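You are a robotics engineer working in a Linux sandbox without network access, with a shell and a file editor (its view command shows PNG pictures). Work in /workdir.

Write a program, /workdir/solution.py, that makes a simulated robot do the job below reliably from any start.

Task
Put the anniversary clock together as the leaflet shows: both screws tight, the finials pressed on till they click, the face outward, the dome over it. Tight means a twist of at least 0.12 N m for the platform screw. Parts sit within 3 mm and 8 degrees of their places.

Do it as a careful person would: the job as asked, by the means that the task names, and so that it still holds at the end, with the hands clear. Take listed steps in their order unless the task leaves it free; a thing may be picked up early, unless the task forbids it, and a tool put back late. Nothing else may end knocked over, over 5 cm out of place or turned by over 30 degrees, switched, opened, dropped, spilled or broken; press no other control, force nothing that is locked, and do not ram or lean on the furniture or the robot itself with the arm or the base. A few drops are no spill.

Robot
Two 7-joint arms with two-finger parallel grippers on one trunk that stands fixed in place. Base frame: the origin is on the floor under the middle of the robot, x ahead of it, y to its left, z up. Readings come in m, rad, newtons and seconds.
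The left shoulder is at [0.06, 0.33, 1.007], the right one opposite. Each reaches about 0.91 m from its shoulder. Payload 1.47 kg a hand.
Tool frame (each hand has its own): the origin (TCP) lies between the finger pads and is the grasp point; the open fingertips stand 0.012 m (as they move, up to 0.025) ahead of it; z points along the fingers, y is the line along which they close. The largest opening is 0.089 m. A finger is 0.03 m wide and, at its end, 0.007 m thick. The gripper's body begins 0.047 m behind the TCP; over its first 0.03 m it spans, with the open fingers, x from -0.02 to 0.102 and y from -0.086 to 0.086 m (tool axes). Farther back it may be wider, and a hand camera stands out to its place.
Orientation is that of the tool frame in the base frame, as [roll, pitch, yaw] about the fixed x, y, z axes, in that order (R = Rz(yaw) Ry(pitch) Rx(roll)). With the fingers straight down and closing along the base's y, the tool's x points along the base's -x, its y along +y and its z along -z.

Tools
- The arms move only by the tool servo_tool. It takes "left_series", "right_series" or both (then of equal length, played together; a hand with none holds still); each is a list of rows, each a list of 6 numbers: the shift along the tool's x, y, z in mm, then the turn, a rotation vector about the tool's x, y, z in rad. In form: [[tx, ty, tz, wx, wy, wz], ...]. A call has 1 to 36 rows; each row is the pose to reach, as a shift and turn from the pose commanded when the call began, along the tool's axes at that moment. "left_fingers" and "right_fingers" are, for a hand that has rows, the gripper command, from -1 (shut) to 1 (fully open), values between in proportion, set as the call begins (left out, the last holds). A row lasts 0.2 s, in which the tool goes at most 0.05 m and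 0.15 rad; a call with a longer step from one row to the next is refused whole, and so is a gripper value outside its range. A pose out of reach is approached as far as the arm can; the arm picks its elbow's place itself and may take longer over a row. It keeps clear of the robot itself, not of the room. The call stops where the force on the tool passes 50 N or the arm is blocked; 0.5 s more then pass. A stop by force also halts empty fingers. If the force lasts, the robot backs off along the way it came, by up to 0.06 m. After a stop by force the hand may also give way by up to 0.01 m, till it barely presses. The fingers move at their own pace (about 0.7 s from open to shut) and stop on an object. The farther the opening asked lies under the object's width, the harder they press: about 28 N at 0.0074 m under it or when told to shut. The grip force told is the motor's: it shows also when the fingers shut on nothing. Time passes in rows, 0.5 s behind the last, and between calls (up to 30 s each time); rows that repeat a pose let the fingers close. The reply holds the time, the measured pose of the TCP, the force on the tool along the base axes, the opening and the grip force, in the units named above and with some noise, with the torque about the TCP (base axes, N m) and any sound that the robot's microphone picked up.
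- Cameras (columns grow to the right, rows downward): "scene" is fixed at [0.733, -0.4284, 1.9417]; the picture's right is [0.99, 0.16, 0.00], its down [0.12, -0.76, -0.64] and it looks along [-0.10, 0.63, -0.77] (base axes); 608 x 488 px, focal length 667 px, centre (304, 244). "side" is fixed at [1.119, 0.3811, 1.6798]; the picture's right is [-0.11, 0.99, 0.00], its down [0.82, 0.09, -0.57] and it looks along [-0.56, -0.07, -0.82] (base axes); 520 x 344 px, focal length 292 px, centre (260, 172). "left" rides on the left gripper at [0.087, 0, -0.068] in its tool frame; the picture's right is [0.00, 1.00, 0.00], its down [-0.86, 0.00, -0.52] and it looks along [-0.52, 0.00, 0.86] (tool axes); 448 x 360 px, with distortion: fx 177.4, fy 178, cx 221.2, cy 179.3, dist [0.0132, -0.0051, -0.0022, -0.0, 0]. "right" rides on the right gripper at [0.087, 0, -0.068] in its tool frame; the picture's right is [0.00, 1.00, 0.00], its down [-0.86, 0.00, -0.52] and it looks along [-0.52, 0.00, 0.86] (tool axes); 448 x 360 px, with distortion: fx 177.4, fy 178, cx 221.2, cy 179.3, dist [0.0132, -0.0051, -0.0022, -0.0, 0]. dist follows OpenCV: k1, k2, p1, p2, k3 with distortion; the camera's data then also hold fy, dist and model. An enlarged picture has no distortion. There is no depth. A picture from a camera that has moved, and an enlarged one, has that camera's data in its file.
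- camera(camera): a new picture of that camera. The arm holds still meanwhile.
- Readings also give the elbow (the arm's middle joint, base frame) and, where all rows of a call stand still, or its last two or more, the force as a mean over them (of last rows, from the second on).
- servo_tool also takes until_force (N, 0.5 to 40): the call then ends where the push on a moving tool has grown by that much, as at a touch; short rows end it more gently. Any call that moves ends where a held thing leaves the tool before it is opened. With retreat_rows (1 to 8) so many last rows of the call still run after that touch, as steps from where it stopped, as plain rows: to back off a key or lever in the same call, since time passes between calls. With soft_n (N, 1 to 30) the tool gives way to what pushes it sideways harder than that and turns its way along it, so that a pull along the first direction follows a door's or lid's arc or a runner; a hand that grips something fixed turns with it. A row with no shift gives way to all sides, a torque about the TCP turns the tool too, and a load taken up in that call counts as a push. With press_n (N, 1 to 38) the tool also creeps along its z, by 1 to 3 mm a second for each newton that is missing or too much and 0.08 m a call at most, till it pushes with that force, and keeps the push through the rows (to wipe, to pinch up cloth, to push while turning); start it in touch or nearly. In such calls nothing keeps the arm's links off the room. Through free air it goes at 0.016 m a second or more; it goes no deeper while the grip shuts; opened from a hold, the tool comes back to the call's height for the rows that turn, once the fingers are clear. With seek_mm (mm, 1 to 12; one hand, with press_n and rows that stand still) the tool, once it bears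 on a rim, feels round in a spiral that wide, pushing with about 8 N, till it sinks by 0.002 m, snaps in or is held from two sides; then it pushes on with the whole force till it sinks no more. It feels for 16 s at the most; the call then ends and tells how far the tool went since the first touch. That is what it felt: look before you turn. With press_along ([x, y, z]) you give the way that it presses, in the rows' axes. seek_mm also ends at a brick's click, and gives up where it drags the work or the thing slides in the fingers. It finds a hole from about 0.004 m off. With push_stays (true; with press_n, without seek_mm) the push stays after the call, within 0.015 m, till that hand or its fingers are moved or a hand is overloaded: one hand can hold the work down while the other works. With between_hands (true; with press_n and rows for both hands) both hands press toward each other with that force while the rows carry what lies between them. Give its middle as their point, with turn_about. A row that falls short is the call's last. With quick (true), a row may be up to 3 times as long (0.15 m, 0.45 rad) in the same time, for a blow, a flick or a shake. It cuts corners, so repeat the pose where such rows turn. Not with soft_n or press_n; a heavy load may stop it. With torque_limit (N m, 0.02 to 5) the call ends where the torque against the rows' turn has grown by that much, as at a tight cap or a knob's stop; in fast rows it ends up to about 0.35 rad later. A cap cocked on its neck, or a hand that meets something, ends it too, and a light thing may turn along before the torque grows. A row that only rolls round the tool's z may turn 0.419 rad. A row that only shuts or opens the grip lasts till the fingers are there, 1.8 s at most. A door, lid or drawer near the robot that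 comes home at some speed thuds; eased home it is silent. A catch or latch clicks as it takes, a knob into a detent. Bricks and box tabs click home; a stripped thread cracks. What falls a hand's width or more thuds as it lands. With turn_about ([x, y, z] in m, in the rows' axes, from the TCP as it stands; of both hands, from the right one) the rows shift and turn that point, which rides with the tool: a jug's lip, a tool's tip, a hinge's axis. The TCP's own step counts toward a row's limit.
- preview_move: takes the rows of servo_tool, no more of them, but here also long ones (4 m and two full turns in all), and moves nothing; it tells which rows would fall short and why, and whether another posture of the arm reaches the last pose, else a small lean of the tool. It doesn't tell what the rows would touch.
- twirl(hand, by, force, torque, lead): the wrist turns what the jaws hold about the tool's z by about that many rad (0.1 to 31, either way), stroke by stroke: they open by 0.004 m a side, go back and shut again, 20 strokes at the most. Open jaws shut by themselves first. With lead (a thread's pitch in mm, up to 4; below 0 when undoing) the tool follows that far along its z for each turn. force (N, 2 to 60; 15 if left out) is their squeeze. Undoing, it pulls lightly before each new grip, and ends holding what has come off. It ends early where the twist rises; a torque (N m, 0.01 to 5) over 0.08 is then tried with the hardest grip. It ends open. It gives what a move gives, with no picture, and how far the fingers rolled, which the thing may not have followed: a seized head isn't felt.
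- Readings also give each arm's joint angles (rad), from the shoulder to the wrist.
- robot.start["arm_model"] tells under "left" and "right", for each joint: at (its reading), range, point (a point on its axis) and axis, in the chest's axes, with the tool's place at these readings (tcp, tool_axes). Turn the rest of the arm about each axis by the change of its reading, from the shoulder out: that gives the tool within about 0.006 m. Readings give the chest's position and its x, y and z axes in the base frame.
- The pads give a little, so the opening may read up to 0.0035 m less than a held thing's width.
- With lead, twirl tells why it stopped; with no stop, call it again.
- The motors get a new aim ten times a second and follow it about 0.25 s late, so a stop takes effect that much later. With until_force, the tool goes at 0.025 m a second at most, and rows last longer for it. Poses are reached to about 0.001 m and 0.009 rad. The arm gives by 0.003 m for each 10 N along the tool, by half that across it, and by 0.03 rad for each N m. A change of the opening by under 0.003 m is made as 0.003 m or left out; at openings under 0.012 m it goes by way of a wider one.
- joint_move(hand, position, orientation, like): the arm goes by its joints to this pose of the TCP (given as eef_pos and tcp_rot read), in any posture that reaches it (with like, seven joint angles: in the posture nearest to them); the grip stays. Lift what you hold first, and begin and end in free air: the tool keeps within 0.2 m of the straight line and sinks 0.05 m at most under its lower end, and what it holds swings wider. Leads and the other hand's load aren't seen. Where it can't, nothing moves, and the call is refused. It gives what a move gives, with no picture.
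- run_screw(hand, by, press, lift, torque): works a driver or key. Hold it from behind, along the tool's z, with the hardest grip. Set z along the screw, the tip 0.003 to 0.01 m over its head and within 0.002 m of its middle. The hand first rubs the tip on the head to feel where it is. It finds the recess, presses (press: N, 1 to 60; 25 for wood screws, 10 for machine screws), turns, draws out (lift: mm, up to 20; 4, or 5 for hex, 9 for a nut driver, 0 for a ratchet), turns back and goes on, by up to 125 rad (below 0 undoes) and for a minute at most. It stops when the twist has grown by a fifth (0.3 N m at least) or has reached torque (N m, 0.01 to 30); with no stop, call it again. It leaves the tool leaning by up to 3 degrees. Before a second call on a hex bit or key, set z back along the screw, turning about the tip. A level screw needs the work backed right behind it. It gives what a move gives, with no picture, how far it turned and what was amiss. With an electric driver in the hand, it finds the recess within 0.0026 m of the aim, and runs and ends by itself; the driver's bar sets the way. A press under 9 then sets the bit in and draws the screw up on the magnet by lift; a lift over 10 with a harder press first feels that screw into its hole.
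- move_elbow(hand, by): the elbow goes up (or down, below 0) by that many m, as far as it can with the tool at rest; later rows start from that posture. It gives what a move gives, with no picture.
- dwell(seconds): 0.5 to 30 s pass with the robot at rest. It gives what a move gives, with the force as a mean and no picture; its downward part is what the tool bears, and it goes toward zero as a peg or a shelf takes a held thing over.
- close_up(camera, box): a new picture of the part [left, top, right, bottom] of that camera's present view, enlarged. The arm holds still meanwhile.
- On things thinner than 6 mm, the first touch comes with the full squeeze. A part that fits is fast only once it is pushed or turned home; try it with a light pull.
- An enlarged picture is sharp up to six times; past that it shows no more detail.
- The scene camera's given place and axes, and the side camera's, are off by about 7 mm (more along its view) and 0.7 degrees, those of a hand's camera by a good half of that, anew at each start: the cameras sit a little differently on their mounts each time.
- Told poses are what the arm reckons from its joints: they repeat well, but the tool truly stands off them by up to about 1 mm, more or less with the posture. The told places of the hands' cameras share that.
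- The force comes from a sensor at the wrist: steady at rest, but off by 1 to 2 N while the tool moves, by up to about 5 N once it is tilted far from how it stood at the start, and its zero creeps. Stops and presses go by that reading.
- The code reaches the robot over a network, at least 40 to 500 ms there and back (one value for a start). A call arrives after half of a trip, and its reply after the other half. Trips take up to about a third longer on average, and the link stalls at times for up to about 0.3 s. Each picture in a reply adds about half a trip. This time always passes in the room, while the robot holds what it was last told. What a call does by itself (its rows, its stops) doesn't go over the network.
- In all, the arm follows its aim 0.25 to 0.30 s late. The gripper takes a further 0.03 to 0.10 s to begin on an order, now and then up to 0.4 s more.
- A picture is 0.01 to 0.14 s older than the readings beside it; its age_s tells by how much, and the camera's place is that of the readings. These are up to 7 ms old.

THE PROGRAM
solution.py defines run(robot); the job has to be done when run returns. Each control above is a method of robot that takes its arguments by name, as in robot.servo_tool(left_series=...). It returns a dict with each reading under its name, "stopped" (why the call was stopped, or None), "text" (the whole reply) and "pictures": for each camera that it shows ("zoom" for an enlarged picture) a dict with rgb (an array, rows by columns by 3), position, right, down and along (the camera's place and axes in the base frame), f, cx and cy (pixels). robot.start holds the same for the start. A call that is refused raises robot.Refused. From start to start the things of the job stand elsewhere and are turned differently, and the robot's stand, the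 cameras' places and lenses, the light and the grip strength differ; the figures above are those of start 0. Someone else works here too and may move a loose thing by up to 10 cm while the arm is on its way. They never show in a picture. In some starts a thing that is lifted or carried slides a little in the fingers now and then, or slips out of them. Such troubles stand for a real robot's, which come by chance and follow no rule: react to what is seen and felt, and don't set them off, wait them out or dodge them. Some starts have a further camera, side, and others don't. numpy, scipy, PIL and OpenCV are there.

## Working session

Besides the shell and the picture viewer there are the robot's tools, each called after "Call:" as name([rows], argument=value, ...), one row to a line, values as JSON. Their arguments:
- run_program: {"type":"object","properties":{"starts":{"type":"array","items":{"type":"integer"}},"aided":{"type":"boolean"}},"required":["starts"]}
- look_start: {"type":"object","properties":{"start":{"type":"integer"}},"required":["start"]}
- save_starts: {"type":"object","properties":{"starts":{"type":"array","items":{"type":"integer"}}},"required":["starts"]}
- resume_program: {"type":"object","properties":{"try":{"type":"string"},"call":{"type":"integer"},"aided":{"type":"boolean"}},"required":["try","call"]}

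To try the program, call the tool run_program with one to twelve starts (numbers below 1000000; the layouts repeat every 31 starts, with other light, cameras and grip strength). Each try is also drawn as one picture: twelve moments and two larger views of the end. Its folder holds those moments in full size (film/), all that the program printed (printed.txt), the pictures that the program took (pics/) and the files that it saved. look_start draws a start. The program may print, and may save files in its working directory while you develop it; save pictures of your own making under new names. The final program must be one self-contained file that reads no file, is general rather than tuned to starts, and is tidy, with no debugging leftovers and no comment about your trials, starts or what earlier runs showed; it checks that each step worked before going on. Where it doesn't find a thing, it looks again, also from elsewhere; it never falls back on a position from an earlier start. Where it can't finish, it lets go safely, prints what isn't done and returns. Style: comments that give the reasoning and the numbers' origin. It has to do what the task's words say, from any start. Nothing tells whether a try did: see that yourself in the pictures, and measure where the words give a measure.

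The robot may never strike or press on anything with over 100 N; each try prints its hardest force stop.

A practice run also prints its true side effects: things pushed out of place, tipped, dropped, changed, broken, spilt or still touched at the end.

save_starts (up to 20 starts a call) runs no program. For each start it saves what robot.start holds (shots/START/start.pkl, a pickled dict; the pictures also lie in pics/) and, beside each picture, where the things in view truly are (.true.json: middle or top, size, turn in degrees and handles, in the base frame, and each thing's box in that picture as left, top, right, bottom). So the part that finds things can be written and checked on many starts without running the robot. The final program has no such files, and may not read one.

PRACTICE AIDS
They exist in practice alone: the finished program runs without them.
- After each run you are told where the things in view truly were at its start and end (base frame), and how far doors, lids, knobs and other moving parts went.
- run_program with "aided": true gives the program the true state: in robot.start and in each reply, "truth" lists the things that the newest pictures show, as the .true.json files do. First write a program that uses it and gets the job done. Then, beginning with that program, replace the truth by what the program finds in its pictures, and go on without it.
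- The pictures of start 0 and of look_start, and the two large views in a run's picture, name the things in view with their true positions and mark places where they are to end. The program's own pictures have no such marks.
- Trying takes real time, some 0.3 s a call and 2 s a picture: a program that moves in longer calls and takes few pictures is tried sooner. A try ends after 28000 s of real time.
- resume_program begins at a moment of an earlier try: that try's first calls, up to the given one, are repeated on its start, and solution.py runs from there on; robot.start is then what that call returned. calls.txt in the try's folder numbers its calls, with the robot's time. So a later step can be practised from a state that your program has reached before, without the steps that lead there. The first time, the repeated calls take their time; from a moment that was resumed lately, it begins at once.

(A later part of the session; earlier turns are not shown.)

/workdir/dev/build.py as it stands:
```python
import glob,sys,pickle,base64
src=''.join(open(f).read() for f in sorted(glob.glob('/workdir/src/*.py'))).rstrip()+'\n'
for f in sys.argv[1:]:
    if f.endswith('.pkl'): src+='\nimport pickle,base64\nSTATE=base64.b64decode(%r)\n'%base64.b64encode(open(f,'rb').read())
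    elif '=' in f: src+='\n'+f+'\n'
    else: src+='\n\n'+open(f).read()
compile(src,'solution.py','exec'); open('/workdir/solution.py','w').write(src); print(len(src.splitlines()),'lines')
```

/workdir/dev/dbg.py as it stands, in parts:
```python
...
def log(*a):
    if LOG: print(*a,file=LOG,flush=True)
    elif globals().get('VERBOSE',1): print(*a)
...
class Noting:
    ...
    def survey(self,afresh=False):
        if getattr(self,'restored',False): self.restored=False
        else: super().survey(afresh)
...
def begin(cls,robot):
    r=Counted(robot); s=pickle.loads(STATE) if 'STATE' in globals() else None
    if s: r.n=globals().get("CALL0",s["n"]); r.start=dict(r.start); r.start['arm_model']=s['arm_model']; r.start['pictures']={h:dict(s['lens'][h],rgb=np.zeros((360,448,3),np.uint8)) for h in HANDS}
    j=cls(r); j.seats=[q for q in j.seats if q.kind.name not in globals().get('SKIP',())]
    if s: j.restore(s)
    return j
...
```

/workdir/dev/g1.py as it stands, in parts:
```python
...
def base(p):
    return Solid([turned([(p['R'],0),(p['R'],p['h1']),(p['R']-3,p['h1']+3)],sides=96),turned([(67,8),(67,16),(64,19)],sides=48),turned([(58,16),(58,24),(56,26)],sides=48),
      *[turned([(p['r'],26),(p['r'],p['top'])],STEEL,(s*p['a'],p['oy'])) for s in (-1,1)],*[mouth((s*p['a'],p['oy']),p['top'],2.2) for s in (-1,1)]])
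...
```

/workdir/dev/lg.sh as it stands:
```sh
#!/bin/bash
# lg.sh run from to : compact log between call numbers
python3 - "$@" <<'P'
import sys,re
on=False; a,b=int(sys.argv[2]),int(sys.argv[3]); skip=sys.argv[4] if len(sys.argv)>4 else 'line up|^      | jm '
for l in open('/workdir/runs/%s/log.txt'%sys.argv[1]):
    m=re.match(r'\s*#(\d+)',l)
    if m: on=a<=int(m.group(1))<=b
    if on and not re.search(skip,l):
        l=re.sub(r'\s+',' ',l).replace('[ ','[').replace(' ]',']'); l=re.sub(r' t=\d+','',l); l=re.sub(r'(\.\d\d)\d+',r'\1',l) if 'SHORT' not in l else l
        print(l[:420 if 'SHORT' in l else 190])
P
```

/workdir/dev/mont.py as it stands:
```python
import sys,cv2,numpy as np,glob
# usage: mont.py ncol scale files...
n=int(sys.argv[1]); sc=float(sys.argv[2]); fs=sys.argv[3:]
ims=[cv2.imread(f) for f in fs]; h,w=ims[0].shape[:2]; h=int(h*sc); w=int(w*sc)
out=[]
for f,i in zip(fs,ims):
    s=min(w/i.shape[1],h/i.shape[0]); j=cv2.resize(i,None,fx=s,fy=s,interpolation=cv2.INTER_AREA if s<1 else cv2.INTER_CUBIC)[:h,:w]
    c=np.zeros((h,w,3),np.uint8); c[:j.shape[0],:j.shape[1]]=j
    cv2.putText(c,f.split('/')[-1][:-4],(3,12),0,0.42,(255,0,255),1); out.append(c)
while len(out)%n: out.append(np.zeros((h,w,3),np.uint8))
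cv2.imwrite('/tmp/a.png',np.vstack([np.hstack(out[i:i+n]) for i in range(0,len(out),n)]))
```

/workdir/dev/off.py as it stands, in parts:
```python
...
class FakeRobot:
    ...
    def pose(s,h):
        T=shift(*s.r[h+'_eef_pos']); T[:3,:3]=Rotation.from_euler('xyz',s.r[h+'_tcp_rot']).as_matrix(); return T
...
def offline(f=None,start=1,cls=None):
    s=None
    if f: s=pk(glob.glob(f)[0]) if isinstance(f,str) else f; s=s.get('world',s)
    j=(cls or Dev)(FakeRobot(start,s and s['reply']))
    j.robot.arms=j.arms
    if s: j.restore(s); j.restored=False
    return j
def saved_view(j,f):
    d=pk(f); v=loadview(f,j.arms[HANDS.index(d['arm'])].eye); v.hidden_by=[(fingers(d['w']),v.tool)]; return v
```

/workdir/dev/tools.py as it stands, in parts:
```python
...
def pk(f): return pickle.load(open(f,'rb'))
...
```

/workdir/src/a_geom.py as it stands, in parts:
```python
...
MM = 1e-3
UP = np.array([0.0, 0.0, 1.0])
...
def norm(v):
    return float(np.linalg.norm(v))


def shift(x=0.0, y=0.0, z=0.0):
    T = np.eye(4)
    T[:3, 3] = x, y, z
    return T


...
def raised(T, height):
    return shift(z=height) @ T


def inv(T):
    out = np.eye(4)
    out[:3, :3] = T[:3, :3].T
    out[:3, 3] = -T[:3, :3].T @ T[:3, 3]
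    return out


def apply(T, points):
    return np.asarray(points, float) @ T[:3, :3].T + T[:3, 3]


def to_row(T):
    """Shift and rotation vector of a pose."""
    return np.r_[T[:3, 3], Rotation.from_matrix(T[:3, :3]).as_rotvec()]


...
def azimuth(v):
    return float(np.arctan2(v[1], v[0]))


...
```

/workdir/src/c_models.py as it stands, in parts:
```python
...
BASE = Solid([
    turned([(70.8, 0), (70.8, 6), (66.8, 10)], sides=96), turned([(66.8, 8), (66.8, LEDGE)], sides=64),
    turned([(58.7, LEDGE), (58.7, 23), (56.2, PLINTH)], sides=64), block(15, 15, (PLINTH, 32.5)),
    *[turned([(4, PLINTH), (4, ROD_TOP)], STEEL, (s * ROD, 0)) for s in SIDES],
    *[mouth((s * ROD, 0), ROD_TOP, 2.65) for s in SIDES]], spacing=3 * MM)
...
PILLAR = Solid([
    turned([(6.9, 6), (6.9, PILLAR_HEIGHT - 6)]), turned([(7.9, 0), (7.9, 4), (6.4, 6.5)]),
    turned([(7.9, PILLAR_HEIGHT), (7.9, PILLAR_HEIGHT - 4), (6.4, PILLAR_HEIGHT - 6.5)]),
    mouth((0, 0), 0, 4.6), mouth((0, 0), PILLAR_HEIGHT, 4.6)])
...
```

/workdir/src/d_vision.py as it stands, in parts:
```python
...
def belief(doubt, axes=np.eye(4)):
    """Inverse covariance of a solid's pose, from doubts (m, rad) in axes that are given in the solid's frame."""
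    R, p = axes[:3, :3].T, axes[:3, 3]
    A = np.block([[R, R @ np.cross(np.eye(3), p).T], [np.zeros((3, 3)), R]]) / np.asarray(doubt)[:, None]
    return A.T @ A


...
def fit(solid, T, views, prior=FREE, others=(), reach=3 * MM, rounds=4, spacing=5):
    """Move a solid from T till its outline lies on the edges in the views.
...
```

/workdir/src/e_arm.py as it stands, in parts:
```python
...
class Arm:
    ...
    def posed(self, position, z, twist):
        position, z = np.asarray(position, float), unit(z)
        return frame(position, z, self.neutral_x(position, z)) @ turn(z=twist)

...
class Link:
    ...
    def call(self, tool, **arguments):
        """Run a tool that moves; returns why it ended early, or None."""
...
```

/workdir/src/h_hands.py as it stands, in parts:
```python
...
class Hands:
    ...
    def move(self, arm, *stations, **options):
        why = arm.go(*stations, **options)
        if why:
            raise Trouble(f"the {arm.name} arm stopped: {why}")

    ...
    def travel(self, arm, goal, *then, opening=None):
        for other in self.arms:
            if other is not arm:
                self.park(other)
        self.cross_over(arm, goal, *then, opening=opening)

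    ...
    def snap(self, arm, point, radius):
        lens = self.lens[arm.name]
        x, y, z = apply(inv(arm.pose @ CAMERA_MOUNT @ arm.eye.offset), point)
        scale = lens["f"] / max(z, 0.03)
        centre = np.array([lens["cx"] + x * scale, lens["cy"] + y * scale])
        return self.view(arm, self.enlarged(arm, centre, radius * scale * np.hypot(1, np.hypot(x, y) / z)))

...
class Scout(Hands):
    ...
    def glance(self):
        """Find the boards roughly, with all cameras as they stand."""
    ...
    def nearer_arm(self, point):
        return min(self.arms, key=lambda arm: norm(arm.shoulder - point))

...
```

View /tmp/a.png

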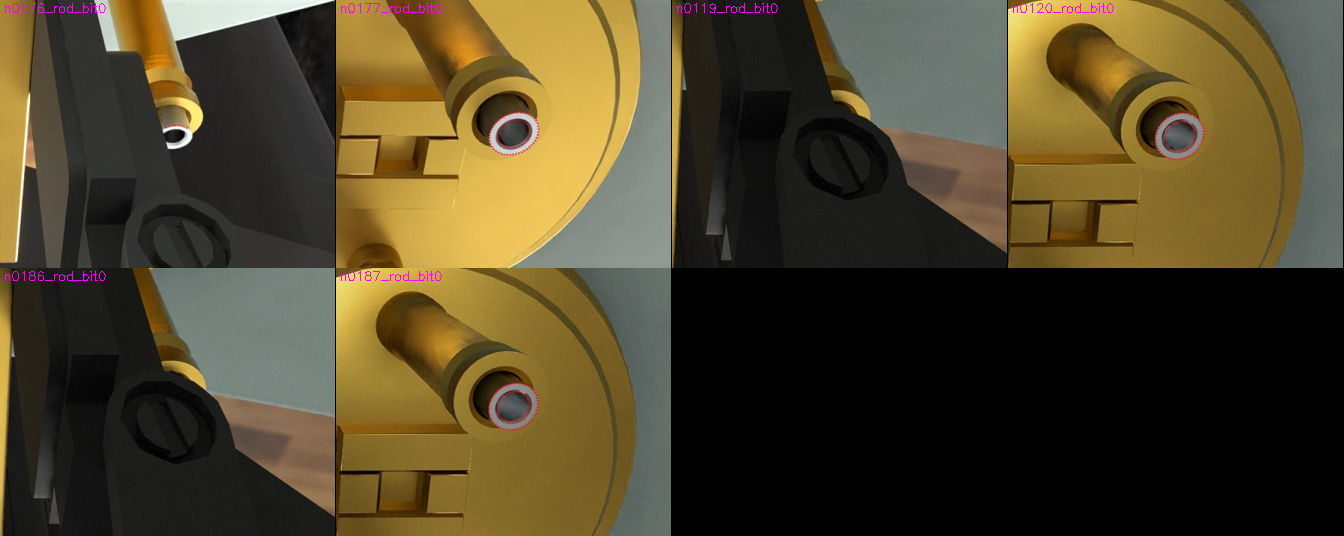

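```bash
cd /workdir; dev/lg.sh 040_start13 176 186 'xxx' | head -20; grep -hE " rod " runs/040_start2/log.txt runs/039*/log.txt runs/040_start12/log.txt| sed 's/  */ /g' | cut -c1-120; python dev/mont.py 2 1 runs/040_start13/n0173_inhand_platform0.jpg $(ls runs/040_start2/*inhand_platform0.jpg | head -1)
```

```text
#176 rod bit [374.4 427.4 835.3] tilt 0.0 1.0 [-0.3 -1.06 -0.] 
#177 rod bit [451.7 461.1 835.3] tilt 0.0 0.80 [0.23 -1.41 -0.] 
#178 line up [-0.39 0.4 0.5] 
#179 line up [-0.18 -0.26 0.5] 
#180 line up [0.32 0.14 -0.6] 
#181 line up [0.38 0.18 0.15] 
#182 line up [0.25 0.19 0.36] 
#183 lowered True [0.69 -0.27 5.24] [0.5 -0.2 -0.1] 
 #184 servo_tool heard None stopped stopped in row 2 (left hand): the held thing left the tool; the commanded pose is now the measured one 
TROUBLE the platform slipped out of the left hand ['work', 'bring', 'insert', 'lower', 'play', 'use'] 
#186 step fit the platform (1 to go) 
#119 t=175 rod bit [564.6 115.1 835.1] tilt 0.0 0.0 [0. 0. 0.]
#120 t=175 rod bit [646.1 134.5 835.1] tilt 0.0 0.7692 [-0.31 0.28 0. ]
#186 t=263 rod bit [564.4 115.7 834.9] tilt 0.0 0.0 [0. 0. 0.]
#187 t=263 rod bit [646. 133.9 834.9] tilt 0.0 0.7576 [-0.26 -1.03 0. ]
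#258 t=378 rod bit [564.6 114.9 834.9] tilt 0.0 0.0 [0. 0. 0.]
#259 t=378 rod bit [645.9 133.6 834.9] tilt 0.0 0.8 [-0.46 -0.39 0. ]
#325 t=464 rod bit [564.3 115.9 834.9] tilt 0.0 0.0 [0. 0. 0.]
#326 t=464 rod bit [645.9 133.7 834.9] tilt 0.0 0.8154 [-0.66 0.48 -0. ]
#397 t=588 rod bit [564.5 115.3 835. ] tilt 0.0 0.0 [0. 0. 0.]
#398 t=588 rod bit [645.8 133.8 834.9] tilt 0.0 0.7692 [-0.5 -0.45 0. ]
#464 t=676 rod bit [564.4 114.9 834.9] tilt 0.0 0.0 [0. 0. 0.]
#465 t=676 rod bit [645.9 134. 834.9] tilt 0.0 0.7385 [-0.27 -0.02 0. ]
```

View /tmp/a.png

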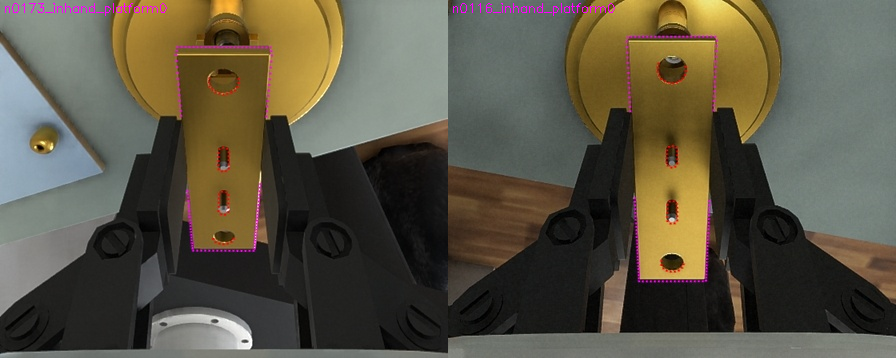

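```bash
cd /workdir; cat > /tmp/r1.py <<'P'
exec(open('/workdir/dev/off.py').read())
for run,st,n in(('040_start13',13,'0177'),('040_start2',2,'0120'),('040_start2',2,'0187')):
    f='/workdir/runs/%s/n%s_rod_bit0.pkl'%(run,n); j=offline(f,st); v=saved_view(j,f); d=pk(f); B=j.base.pose
    print(run,'eye',to_row(v.eye.offset)*1000,'cam in base',apply(inv(B),v.pose[:3,3])*1000,'rod',apply(inv(B),d['T'][:3,3])*1000, 'table',j.world.table,B[2,3])
    pr=belief([.003,.003,1e-5,1e-4,1e-4,1e-4])
    T,s=fit(BASE,B,[v],pr,[t.placed for t in j.world.parts if t.host],2*MM); print('  base',to_row(inv(B)@T)*1000,s)
    for p in j.world.parts:
        if p.host and norm((p.middle-d['T'][:3,3])[:2])<.01:
            T,s=fit(PILLAR,p.pose,[v],pr,[j.base.placed],2*MM); print('  pillar',apply(inv(B),T[:3,3])*1000,s)
    f=sorted(glob.glob('/workdir/runs/%s/n0*_base_base0.pkl'%run)); 
    for g in f[:8]:
        d=pk(g); v=saved_view(j,g); print('   ',g[-22:],(d['T'][:3,3]*1000).round(2),'%.4f'%azimuth(d['T'][:3,0]),'cam',apply(inv(B),v.pose[:3,3]).round(3))
P
python /tmp/r1.py; grep -E "pillar|lowered" runs/040_start13/log.txt | grep -v "^      " | sed 's/  */ /g' | cut -c1-130 | head -24
```

```text
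040_start13 eye [ 1.33  1.74 -5.22  5.54 -4.86  5.25] cam in base [106.42  49.69 211.5 ] rod [41.64 -1.38 91.1 ] table 0.7399822019940778 0.7399672832625231
  base [-0.   -1.04 -0.    0.01 -0.01 -0.  ] 0.6417910447761194
  pillar [42.83 -0.28 25.5 ] 0.6
    3/n0077_base_base0.pkl [413.38 444.77 739.96] 0.4141 cam [ 0.13 -0.02  0.25]
    3/n0098_base_base0.pkl [413.11 445.16 740.06] 0.4145 cam [ 0.04 -0.03  0.25]
    3/n0174_base_base0.pkl [413.11 445.51 739.97] 0.4172 cam [ 0.1 -0.   0.2]
040_start2 eye [ 0.35  2.97 -2.54 -0.9   0.53  5.09] cam in base [ 79.88  50.56 223.32] rod [41.76  0.34 91.1 ] table 0.7393664782733212 0.7396926192797406
  base [-0.36  0.14  0.   -0.    0.    0.  ] 0.8740157480314961
  pillar [42.43  1.28 25.5 ] 0.6229508196721312
    2/n0078_base_base0.pkl [605.32 124.77 739.4 ] 0.2294 cam [ 0.12 -0.02  0.25]
    2/n0097_base_base0.pkl [605.33 124.73 739.5 ] 0.2296 cam [ 0.04 -0.02  0.25]
    2/n0117_base_base0.pkl [605.5  124.68 739.69] 0.2296 cam [0.08 0.   0.22]
    2/n0184_base_base0.pkl [605.33 125.31 739.5 ] 0.2301 cam [0.08 0.   0.21]
    2/n0256_base_base0.pkl [605.49 124.47 739.56] 0.2297 cam [0.08 0.   0.21]
    2/n0323_base_base0.pkl [605.42 124.56 739.56] 0.2084 cam [ 0.08 -0.    0.21]
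    2/n0395_base_base0.pkl [605.41 124.8  739.58] 0.2273 cam [0.08 0.   0.21]
    2/n0462_base_base0.pkl [605.26 124.47 739.56] 0.2290 cam [ 0.08 -0.    0.21]
040_start2 eye [ 0.35  2.97 -2.54 -0.9   0.53  5.09] cam in base [ 79.4   49.93 221.63] rod [41.52 -0.94 91.1 ] table 0.7393664782733212 0.7395013268178442
  base [-0.65 -1.24  0.   -0.    0.    0.  ] 0.8571428571428571
  pillar [42.51  0.49 25.5 ] 0.6065573770491803
    2/n0078_base_base0.pkl [605.32 124.77 739.4 ] 0.2294 cam [ 0.12 -0.02  0.25]
    2/n0097_base_base0.pkl [605.33 124.73 739.5 ] 0.2296 cam [ 0.04 -0.02  0.25]
    2/n0117_base_base0.pkl [605.5  124.68 739.69] 0.2296 cam [0.08 0.   0.22]
    2/n0184_base_base0.pkl [605.33 125.31 739.5 ] 0.2301 cam [0.08 0.   0.21]
    2/n0256_base_base0.pkl [605.49 124.47 739.56] 0.2297 cam [ 0.08 -0.    0.21]
    2/n0323_base_base0.pkl [605.42 124.56 739.56] 0.2084 cam [ 0.08 -0.    0.21]
    2/n0395_base_base0.pkl [605.41 124.8  739.58] 0.2273 cam [0.08 0.   0.21]
    2/n0462_base_base0.pkl [605.26 124.47 739.56] 0.2290 cam [ 0.08 -0.    0.21]
#0 t=0 step fit the pillar (2 to go)
#63 t=75 plan pillar left 0.1427 left 0.1711 direct [ 0. 0. 72.78 -0. -3141.59 -0. ]
#68 t=88 examine pillar [197.8 725.4 781. ] tilt 0.0 0.6493
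#68 t=88 plan pillar left 0.1427 left 0.1459 direct [ 0. 0. 72.78 -0. -3141.59 -0. ]
#70 t=91 last look pillar [198.2 725.2 780.7] tilt 0.0 0.5427 0.6325
#73 t=96 grip pillar 0.0152 0.0149 [0.27 0.28 0.31 2.02 2.08 3.62]
#76 t=101 in hand pillar [451.3 462.5 880.4] tilt 0.2 0.438 [-0.18 0.02 0.08 -2.86 -4.83 -0.06]
#82 t=114 lowered True [ 0.45 -0.36 -0.52] [-0.1 0.3 0.5]
#85 t=117 confirm pillar [452.3 461.9 798. ] tilt 0.6 0.619 [-0.19 -0.31 -0.34 -3.16 -9.91 -3.24]
#85 t=117 step fit the pillar (1 to go)
#85 t=117 plan pillar left 0.202 left 0.2192 direct [ 0. 0. 72.78 -0. -3141.59 -0. ]
#89 t=123 examine pillar [240.4 683.1 780.3] tilt 0.0 0.7042
#89 t=123 plan pillar left 0.202 left 0.203 direct [ 0. 0. 72.78 -0. -3141.59 -0. ]
#91 t=126 last look pillar [240.4 683.1 780.6] tilt 0.0 0.6257 0.681
#94 t=130 grip pillar 0.0152 0.0145 [ 0.31 -0.08 0.04 -1.98 0.17 -1.64]
#97 t=135 in hand pillar [374.4 427.7 880.1] tilt 0.8 0.6228 [-0.19 0.01 -0.08 -3.92 -8.93 -0.06]
#103 t=146 lowered True [ 0.38 -0.41 7.47] [ 0.1 0.2 -0.4]
#104 t=149 lowered True [ 0.38 -0.31 -1.03] [ 0.8 -2.5 -0.1]
#107 t=151 confirm pillar [374.4 428.6 798.3] tilt 0.3 0.6889 [ 0.27 -0.56 -0.13 -4.27 -2.07 0.03]
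#183 t=255 lowered True [ 0.69 -0.27 5.24] [ 0.5 -0.2 -0.1]
```

```bash
cd /workdir; cat > dev/e4.py <<'P'
def run(robot):
    j=begin(Dev,robot); j.glance(); j.survey(); B=j.base.pose; pr=belief([.003,.003,1e-5,1e-4,1e-4,1e-4])
    arm=j.nearer_arm(j.base.middle); T=arm.posed(apply(B,[0,0,.135]),-UP,0.3)
    def series(tag):
        o=[]
        for k in range(5):
            if k>2: j.link.call('dwell',seconds=1.0)
            v=j.snap(arm,apply(B,[0,0,.035]),.085); P,s=fit(BASE,B,[v],pr,(),2*MM)
            o.append('%5.2f %5.2f (%5.2f %5.2f)'%(*((P-B)[:2,3]*1000),*((v.tool-arm.aim)[:2,3]*1000)))
        log(tag,' | '.join(o))
    for rep in range(2):
        j.travel(arm,shift(y=.1)@raised(T,.05)); j.travel(arm,T); series('jm  ')
        for tag,d in(('y+',shift(y=.05)),('y-',shift(y=-.05)),('x-',shift(x=-.05)),('z+',shift(z=.03))):
            j.move(arm,d@T); series(tag+' out'); j.move(arm,T); series(tag+' back')
P
python dev/build.py dev/dbg.py dev/e4.py
```

```text
2497 lines
```

Call:
run_program(starts=[2,13])

```text
start 2: the program ran to its end; ended at 175 s after 224 calls; force stops 0; side effects: none; picture: runs/042_start2/film.png
truly, at the start (base frame, m): clock base middle [0.605, 0.125, 0.788], turned -167.0 degrees; pendulum middle [0.798, 0.242, 0.771], turned 49.0 degrees; pendulum weight middle [0.608, 0.402, 0.756], turned 30.0 degrees; pendulum weight middle [0.548, 0.302, 0.756], turned 14.0 degrees; pendulum weight middle [0.671, 0.522, 0.756], turned -28.0 degrees; pendulum weight middle [0.56, 0.435, 0.756], turned -85.0 degrees; pillar middle [0.681, 0.485, 0.781], turned -104.0 degrees; pillar middle [0.667, 0.427, 0.781], turned -104.0 degrees; platform middle [0.768, 0.385, 0.764], turned -160.0 degrees; clock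 movement middle [0.646, -0.249, 0.769], turned -172.0 degrees; clock face middle [0.744, 0.3, 0.776], turned -104.0 degrees; clear dome middle [0.786, -0.238, 0.845], turned -4.0 degrees; platform screw middle [0.689, -0.109, 0.752], turned 61.0 degrees; platform screw middle [0.579, -0.091, 0.744], turned 170.0 degrees; finial middle [0.664, -0.326, 0.754], turned 1.0 degrees; finial middle [0.596, -0.222, 0.754], turned 2.0 degrees
truly, at the end (base frame, m): clock base middle [0.605, 0.125, 0.788], turned -167.0 degrees; pendulum middle [0.798, 0.242, 0.771], turned 49.0 degrees; pendulum weight middle [0.608, 0.402, 0.756], turned 30.0 degrees; pendulum weight middle [0.548, 0.302, 0.756], turned 14.0 degrees; pendulum weight middle [0.671, 0.522, 0.756], turned -28.0 degrees; pendulum weight middle [0.56, 0.435, 0.756], turned -85.0 degrees; pillar middle [0.681, 0.485, 0.781], turned -104.0 degrees; pillar middle [0.667, 0.427, 0.781], turned -104.0 degrees; platform middle [0.768, 0.385, 0.764], turned -160.0 degrees; clock movement middle [0.646, -0.249, 0.769], turned -172.0 degrees; clock face middle [0.744, 0.3, 0.776], turned -104.0 degrees; clear dome middle [0.786, -0.238, 0.845], turned -4.0 degrees; platform screw middle [0.689, -0.109, 0.752], turned 61.0 degrees; platform screw middle [0.579, -0.091, 0.744], turned 170.0 degrees; finial middle [0.664, -0.326, 0.754], turned 1.0 degrees; finial middle [0.596, -0.222, 0.754], turned 2.0 degrees

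start 13: the program ran to its end; ended at 168 s after 213 calls; force stops 0; side effects: none; picture: runs/042_start13/film.png
truly, at the start (base frame, m): clock base middle [0.414, 0.444, 0.788], turned -156.0 degrees; pendulum middle [0.384, 0.628, 0.779], turned 60.0 degrees; pendulum weight middle [0.304, 0.533, 0.756], turned 74.0 degrees; pendulum weight middle [0.148, 0.634, 0.756], turned 116.0 degrees; pendulum weight middle [0.256, 0.617, 0.756], turned -25.0 degrees; pendulum weight middle [0.176, 0.683, 0.756], turned 171.0 degrees; pillar middle [0.198, 0.725, 0.781], turned -45.0 degrees; pillar middle [0.241, 0.683, 0.781], turned -45.0 degrees; platform middle [0.4, 0.728, 0.754], turned -48.0 degrees; clock movement middle [0.74, 0.167, 0.769], turned -45.0 degrees; clock face middle [0.389, 0.683, 0.776], turned -45.0 degrees; clear dome middle [0.748, 0.345, 0.845], turned -18.0 degrees; finial middle [0.872, 0.309, 0.746], turned -120.0 degrees; finial middle [0.692, 0.195, 0.754], turned 26.0 degrees; pendulum board middle [0.276, 0.676, 0.751], turned -45.0 degrees; stubby screwdriver middle [0.601, 0.233, 0.764], turned -45.0 degrees
truly, at the end (base frame, m): clock base middle [0.414, 0.444, 0.788], turned -156.0 degrees; pendulum middle [0.384, 0.628, 0.779], turned 60.0 degrees; pendulum weight middle [0.304, 0.533, 0.756], turned 74.0 degrees; pendulum weight middle [0.148, 0.634, 0.756], turned 116.0 degrees; pendulum weight middle [0.256, 0.617, 0.756], turned -25.0 degrees; pendulum weight middle [0.176, 0.683, 0.756], turned 171.0 degrees; pillar middle [0.198, 0.725, 0.781], turned -45.0 degrees; pillar middle [0.241, 0.683, 0.781], turned -45.0 degrees; platform middle [0.4, 0.728, 0.754], turned -48.0 degrees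; clock movement middle [0.74, 0.167, 0.769], turned -45.0 degrees; clock face middle [0.389, 0.683, 0.776], turned -45.0 degrees; clear dome middle [0.748, 0.345, 0.845], turned -18.0 degrees; finial middle [0.872, 0.309, 0.746], turned -120.0 degrees; finial middle [0.692, 0.195, 0.754], turned 26.0 degrees; stubby screwdriver middle [0.601, 0.233, 0.764], turned -45.0 degrees; pendulum board middle [0.276, 0.676, 0.751], turned -45.0 degrees
```

```bash
cd /workdir; grep " jm " runs/042_start2/log.txt | grep "#" | cut -c1-110 | head -22; for s in 2 13; do grep -E "^(jm|[xyz][+-])" runs/042_start$s/log.txt; echo; done
```

```text
   #1 jm right dt 3.9 dq 2.44 dp 0.17 miss 0.03 0.7 [ 0.  -0.2  0.   1.9 -0.   1.4  0. ]  
   #3 jm left dt 2.2 dq 1.29 dp 0.08 miss 0.03 0.4 [ 1.   0.  -0.8  1.9 -0.4  1.  -1.3]  
   #4 jm left dt 2.1 dq 1.13 dp 0.08 miss 0.01 0.7 [ 0.3  0.4 -0.1  1.2 -0.2  1.4 -0.2]  
   #13 jm left dt 1.7 dq 0.69 dp 0.20 miss 0.02 0.5 [-0.4  0.4  0.1  1.2  0.2  1.4  0.2]  
   #23 jm left dt 2.3 dq 0.51 dp 0.29 miss 0.00 1.7 [0.1 0.3 0.1 1.4 0.2 1.2 0.6]  
   #33 jm left dt 2.7 dq 1.65 dp 0.15 miss 0.04 0.8 [ 0.6  0.3 -0.1  1.5 -0.2  1.2 -1. ]  
   #43 jm left dt 2.3 dq 1.01 dp 0.40 miss 0.07 0.2 [-0.2 -0.2 -0.   1.9  0.   1.4 -0. ]  
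   #44 jm right dt 2.3 dq 0.62 dp 0.18 miss 0.02 0.2 [-0.   0.3  0.1  1.5  0.2  1.2  0.6]  
   #53 jm right dt 2.8 dq 1.62 dp 0.15 miss 0.06 0.5 [ 0.5  0.2 -0.1  1.6 -0.2  1.1 -1. ]  
   #63 jm right dt 21.8 dq 0.99 dp 0.24 miss 0.02 1.0 [ 0.  -0.2  0.   1.9 -0.   1.4  0. ]  
   #64 jm left dt 1.6 dq 0.68 dp 0.34 miss 0.01 0.9 [-0.1  0.4  0.3  2.   0.7  0.7 -0.5]  
   #68 jm left dt 1.5 dq 0.63 dp 0.04 miss 0.03 0.8 [ 0.4  0.3 -0.   1.8  0.   0.9 -0. ]  
   #69 jm left dt 1.5 dq 0.63 dp 0.04 miss 0.03 0.7 [ 0.8  0.3 -0.3  2.  -0.6  0.8  0.5]  
   #72 jm left dt 1.6 dq 0.59 dp 0.05 miss 0.05 0.7 [ 1.4  0.3 -0.8  2.2 -0.3  0.5  0.7]  
   #73 jm left dt 1.3 dq 0.40 dp 0.02 miss 0.01 0.2 [ 1.8  0.4 -1.2  2.4 -0.1  0.2  0.8]  
   #74 jm left dt 1.2 dq 0.41 dp 0.02 miss 0.02 0.8 [ 2.   0.7 -1.3  2.6  0.1 -0.2  1.1]  
   #77 jm left dt 1.4 dq 0.55 dp 0.05 miss 0.01 0.7 [ 1.9  0.4 -1.4  2.3 -0.1  0.5  0.7]  
   #78 jm left dt 1.5 dq 0.60 dp 0.04 miss 0.08 0.6 [ 1.3  0.3 -0.9  2.1 -0.1  0.8  0.3]  
   #79 jm left dt 2.0 dq 1.03 dp 0.09 miss 0.00 0.3 [ 0.2  0.3  0.   1.8 -0.   1.1 -0.5]  
   #80 jm left dt 1.0 dq 0.17 dp 0.11 miss 0.07 0.6 [ 0.4  0.5  0.   1.7 -0.   1.  -0.3]  
   #152 jm left dt 2.0 dq 0.19 dp 0.11 miss 0.01 2.0 [ 0.2  0.3  0.   1.8 -0.   1.1 -0.5]  
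   #153 jm left dt 1.8 dq 0.17 dp 0.11 miss 0.07 1.0 [ 0.4  0.5  0.   1.7 -0.   1.  -0.3]  
jm   -0.55 -1.95 ( 0.09 -1.16) | -0.16  0.48 (-0.07 -0.98) |  0.24  0.45 ( 0.13 -0.30) | -0.04  0.19 ( 0.23 -0.26) | -0.02  0.20 ( 0.23 -0.26)
y+ out  0.12  0.25 ( 0.41 -0.30) |  0.06  0.26 ( 0.43 -0.35) |  0.00  0.25 ( 0.32 -0.33) |  0.04  0.19 ( 0.32 -0.43) |  0.03  0.19 ( 0.32 -0.43)
y+ back -0.08  0.17 ( 0.16 -0.17) | -0.12  0.24 ( 0.17 -0.09) | -0.14  0.29 ( 0.17  0.00) | -0.11  0.17 ( 0.18  0.00) | -0.10  0.22 ( 0.18  0.00)
y- out -0.15  0.55 ( 0.04  0.35) | -0.25  0.58 ( 0.04  0.43) | -0.21  0.63 ( 0.04  0.52) | -0.18  0.61 ( 0.04  0.53) | -0.18  0.60 ( 0.04  0.53)
y- back  0.11  0.22 ( 0.06 -0.22) |  0.11  0.23 ( 0.06 -0.30) |  0.08  0.29 ( 0.07 -0.30) |  0.13  0.26 ( 0.17 -0.40) |  0.12  0.25 ( 0.16 -0.40)
x- out -0.26  0.21 ( 0.04 -0.06) |  0.07  0.11 ( 0.24 -0.08) | -0.07  0.06 ( 0.32 -0.08) | -0.05  0.08 ( 0.42 -0.08) | -0.04  0.05 ( 0.42 -0.08)
x- back -0.16  0.24 ( 0.14 -0.03) | -0.25  0.32 ( 0.06 -0.02) | -0.21  0.28 ( 0.06 -0.03) | -0.27  0.28 (-0.03 -0.04) | -0.27  0.26 (-0.03 -0.04)
z+ out -0.16  0.27 ( 0.37  0.09) | -0.10  0.31 ( 0.37  0.10) | -0.07  0.29 ( 0.36  0.11) | -0.06  0.31 ( 0.34  0.13) | -0.06  0.29 ( 0.34  0.13)
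z+ back -0.06  0.20 ( 0.26 -0.16) | -0.06  0.15 ( 0.26 -0.17) | -0.07  0.27 ( 0.26 -0.07) | -0.08  0.16 ( 0.27 -0.17) | -0.08  0.24 ( 0.27 -0.07)
jm   -0.10  0.35 ( 0.39  0.14) | -0.03  0.25 ( 0.39  0.05) | -0.03  0.34 ( 0.39  0.06) |  0.04  0.37 ( 0.49  0.06) |  0.05  0.39 ( 0.49  0.06)
y+ out -0.00  0.08 ( 0.16 -0.28) | -0.03  0.13 ( 0.16 -0.28) |  0.04  0.18 ( 0.25 -0.19) |  0.08  0.19 ( 0.25 -0.09) |  0.05  0.16 ( 0.25 -0.09)
y+ back -0.10  0.15 ( 0.21 -0.14) | -0.06  0.13 ( 0.21 -0.07) | -0.08  0.14 ( 0.21  0.02) | -0.04  0.09 ( 0.22  0.01) | -0.04  0.08 ( 0.22  0.01)
y- out -0.11  0.39 (-0.06  0.06) | -0.14  0.37 (-0.07  0.15) | -0.14  0.35 (-0.09  0.14) | -0.13  0.34 (-0.09  0.05) | -0.11  0.35 (-0.08  0.05)
y- back -0.04  0.49 ( 0.30  0.34) |  0.01  0.37 ( 0.31  0.16) | -0.02  0.39 ( 0.30  0.08) | -0.06  0.48 ( 0.29  0.06) | -0.05  0.52 ( 0.29  0.08)
x- out -0.11  0.25 (-0.02  0.11) |  0.03  0.25 ( 0.09  0.02) |  0.01  0.28 ( 0.18  0.02) | -0.01  0.25 ( 0.28  0.00) | -0.00  0.27 ( 0.28  0.00)
x- back  0.35  0.44 ( 0.46  0.02) |  0.15  0.45 ( 0.70  0.10) |  0.00  0.47 ( 0.70  0.20) |  0.03  0.46 ( 0.60  0.10) |  0.04  0.44 ( 0.60  0.10)
z+ out  0.01  0.23 ( 0.64  0.05) |  0.09  0.22 ( 0.63  0.06) |  0.05  0.25 ( 0.62  0.07) |  0.02  0.21 ( 0.49  0.08) |  0.03  0.18 ( 0.48  0.07)
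z+ back  0.12  0.13 ( 0.26  0.01) |  0.08  0.27 ( 0.28  0.11) |  0.13  0.23 ( 0.39  0.09) |  0.09  0.23 ( 0.39  0.09) |  0.08  0.26 ( 0.40  0.08)

jm    0.43 -0.07 ( 0.14  0.62) |  0.40 -0.20 ( 0.14  0.53) |  0.32 -0.23 ( 0.05  0.44) |  0.36 -0.19 ( 0.05  0.45) |  0.35 -0.18 ( 0.05  0.46)
y+ out  0.24 -0.26 (-0.10 -0.22) |  0.26 -0.23 (-0.10 -0.14) |  0.28 -0.27 (-0.10 -0.15) |  0.25 -0.22 (-0.10 -0.06) |  0.26 -0.21 (-0.10 -0.06)
y+ back  0.35 -0.21 (-0.14 -0.02) |  0.35 -0.13 (-0.13  0.24) |  0.28 -0.22 (-0.13  0.32) |  0.32 -0.26 (-0.14  0.24) |  0.33 -0.28 (-0.13  0.23)
y- out  0.29 -0.28 ( 0.03  0.32) |  0.22 -0.25 (-0.08  0.38) |  0.29 -0.26 (-0.09  0.46) |  0.26 -0.28 (-0.09  0.45) |  0.26 -0.29 (-0.09  0.45)
y- back  0.47 -0.17 ( 0.42  0.48) |  0.51 -0.01 ( 0.42  0.44) |  0.53 -0.09 ( 0.43  0.53) |  0.49 -0.08 ( 0.43  0.52) |  0.49 -0.06 ( 0.43  0.52)
x- out  0.08  0.32 ( 0.28  0.69) |  0.03  0.32 ( 0.35  0.62) |  0.02  0.34 ( 0.44  0.62) |  0.06  0.35 ( 0.43  0.61) |  0.06  0.37 ( 0.43  0.62)
x- back -0.04 -0.23 (-0.63  0.53) |  0.07 -0.34 (-0.53  0.44) |  0.06 -0.29 (-0.53  0.46) |  0.05 -0.27 (-0.53  0.46) | -0.03 -0.27 (-0.54  0.46)
z+ out  0.10 -0.24 (-0.43  0.55) |  0.05 -0.22 (-0.45  0.56) |  0.09 -0.20 (-0.46  0.56) |  0.11 -0.19 (-0.46  0.56) |  0.10 -0.19 (-0.46  0.56)
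z+ back  0.18 -0.34 (-0.46  0.52) |  0.32 -0.31 (-0.33  0.52) |  0.27 -0.36 (-0.32  0.52) |  0.21 -0.37 (-0.32  0.53) |  0.22 -0.37 (-0.31  0.54)
jm    0.38 -0.19 (-0.10  0.50) |  0.36 -0.15 (-0.11  0.52) |  0.38 -0.13 (-0.12  0.53) |  0.40 -0.23 (-0.13  0.43) |  0.39 -0.22 (-0.13  0.43)
y+ out  0.58 -0.10 ( 0.33  0.16) |  0.63 -0.16 ( 0.34  0.15) |  0.68 -0.07 ( 0.34  0.25) |  0.56 -0.12 ( 0.24  0.23) |  0.57 -0.13 ( 0.24  0.23)
y+ back  0.11 -0.06 (-0.23  0.38) |  0.11 -0.07 (-0.34  0.44) |  0.14 -0.07 (-0.44  0.52) |  0.20 -0.09 (-0.33  0.53) |  0.21 -0.09 (-0.34  0.53)
y- out -0.01 -0.04 (-0.50  0.36) |  0.01 -0.08 (-0.50  0.44) |  0.09 -0.16 (-0.40  0.43) |  0.07 -0.16 (-0.40  0.44) |  0.06 -0.17 (-0.40  0.44)
y- back  0.41 -0.43 ( 0.06  0.22) |  0.35 -0.38 ( 0.06  0.07) |  0.28 -0.29 (-0.04  0.06) |  0.36 -0.32 ( 0.06  0.05) |  0.37 -0.32 ( 0.07  0.05)
x- out  0.04  0.08 ( 0.42  0.33) |  0.10  0.03 ( 0.59  0.25) |  0.03  0.07 ( 0.58  0.25) |  0.06 -0.00 ( 0.58  0.16) |  0.04  0.01 ( 0.58  0.16)
x- back  0.25 -0.12 (-0.23  0.18) |  0.97 -0.23 ( 0.87  0.34) |  0.44 -0.35 ( 0.88  0.25) |  0.31 -0.38 ( 0.79  0.25) |  0.31 -0.36 ( 0.79  0.25)
z+ out  0.34  0.00 ( 0.27  0.51) |  0.22 -0.14 ( 0.26  0.59) |  0.21 -0.20 ( 0.26  0.59) |  0.23 -0.30 ( 0.26  0.49) |  0.27 -0.27 ( 0.26  0.49)
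z+ back  0.26 -0.28 (-0.05  0.42) |  0.30 -0.28 (-0.02  0.43) |  0.24 -0.29 (-0.01  0.43) |  0.28 -0.29 ( 0.09  0.44) |  0.28 -0.28 ( 0.09  0.44)
```

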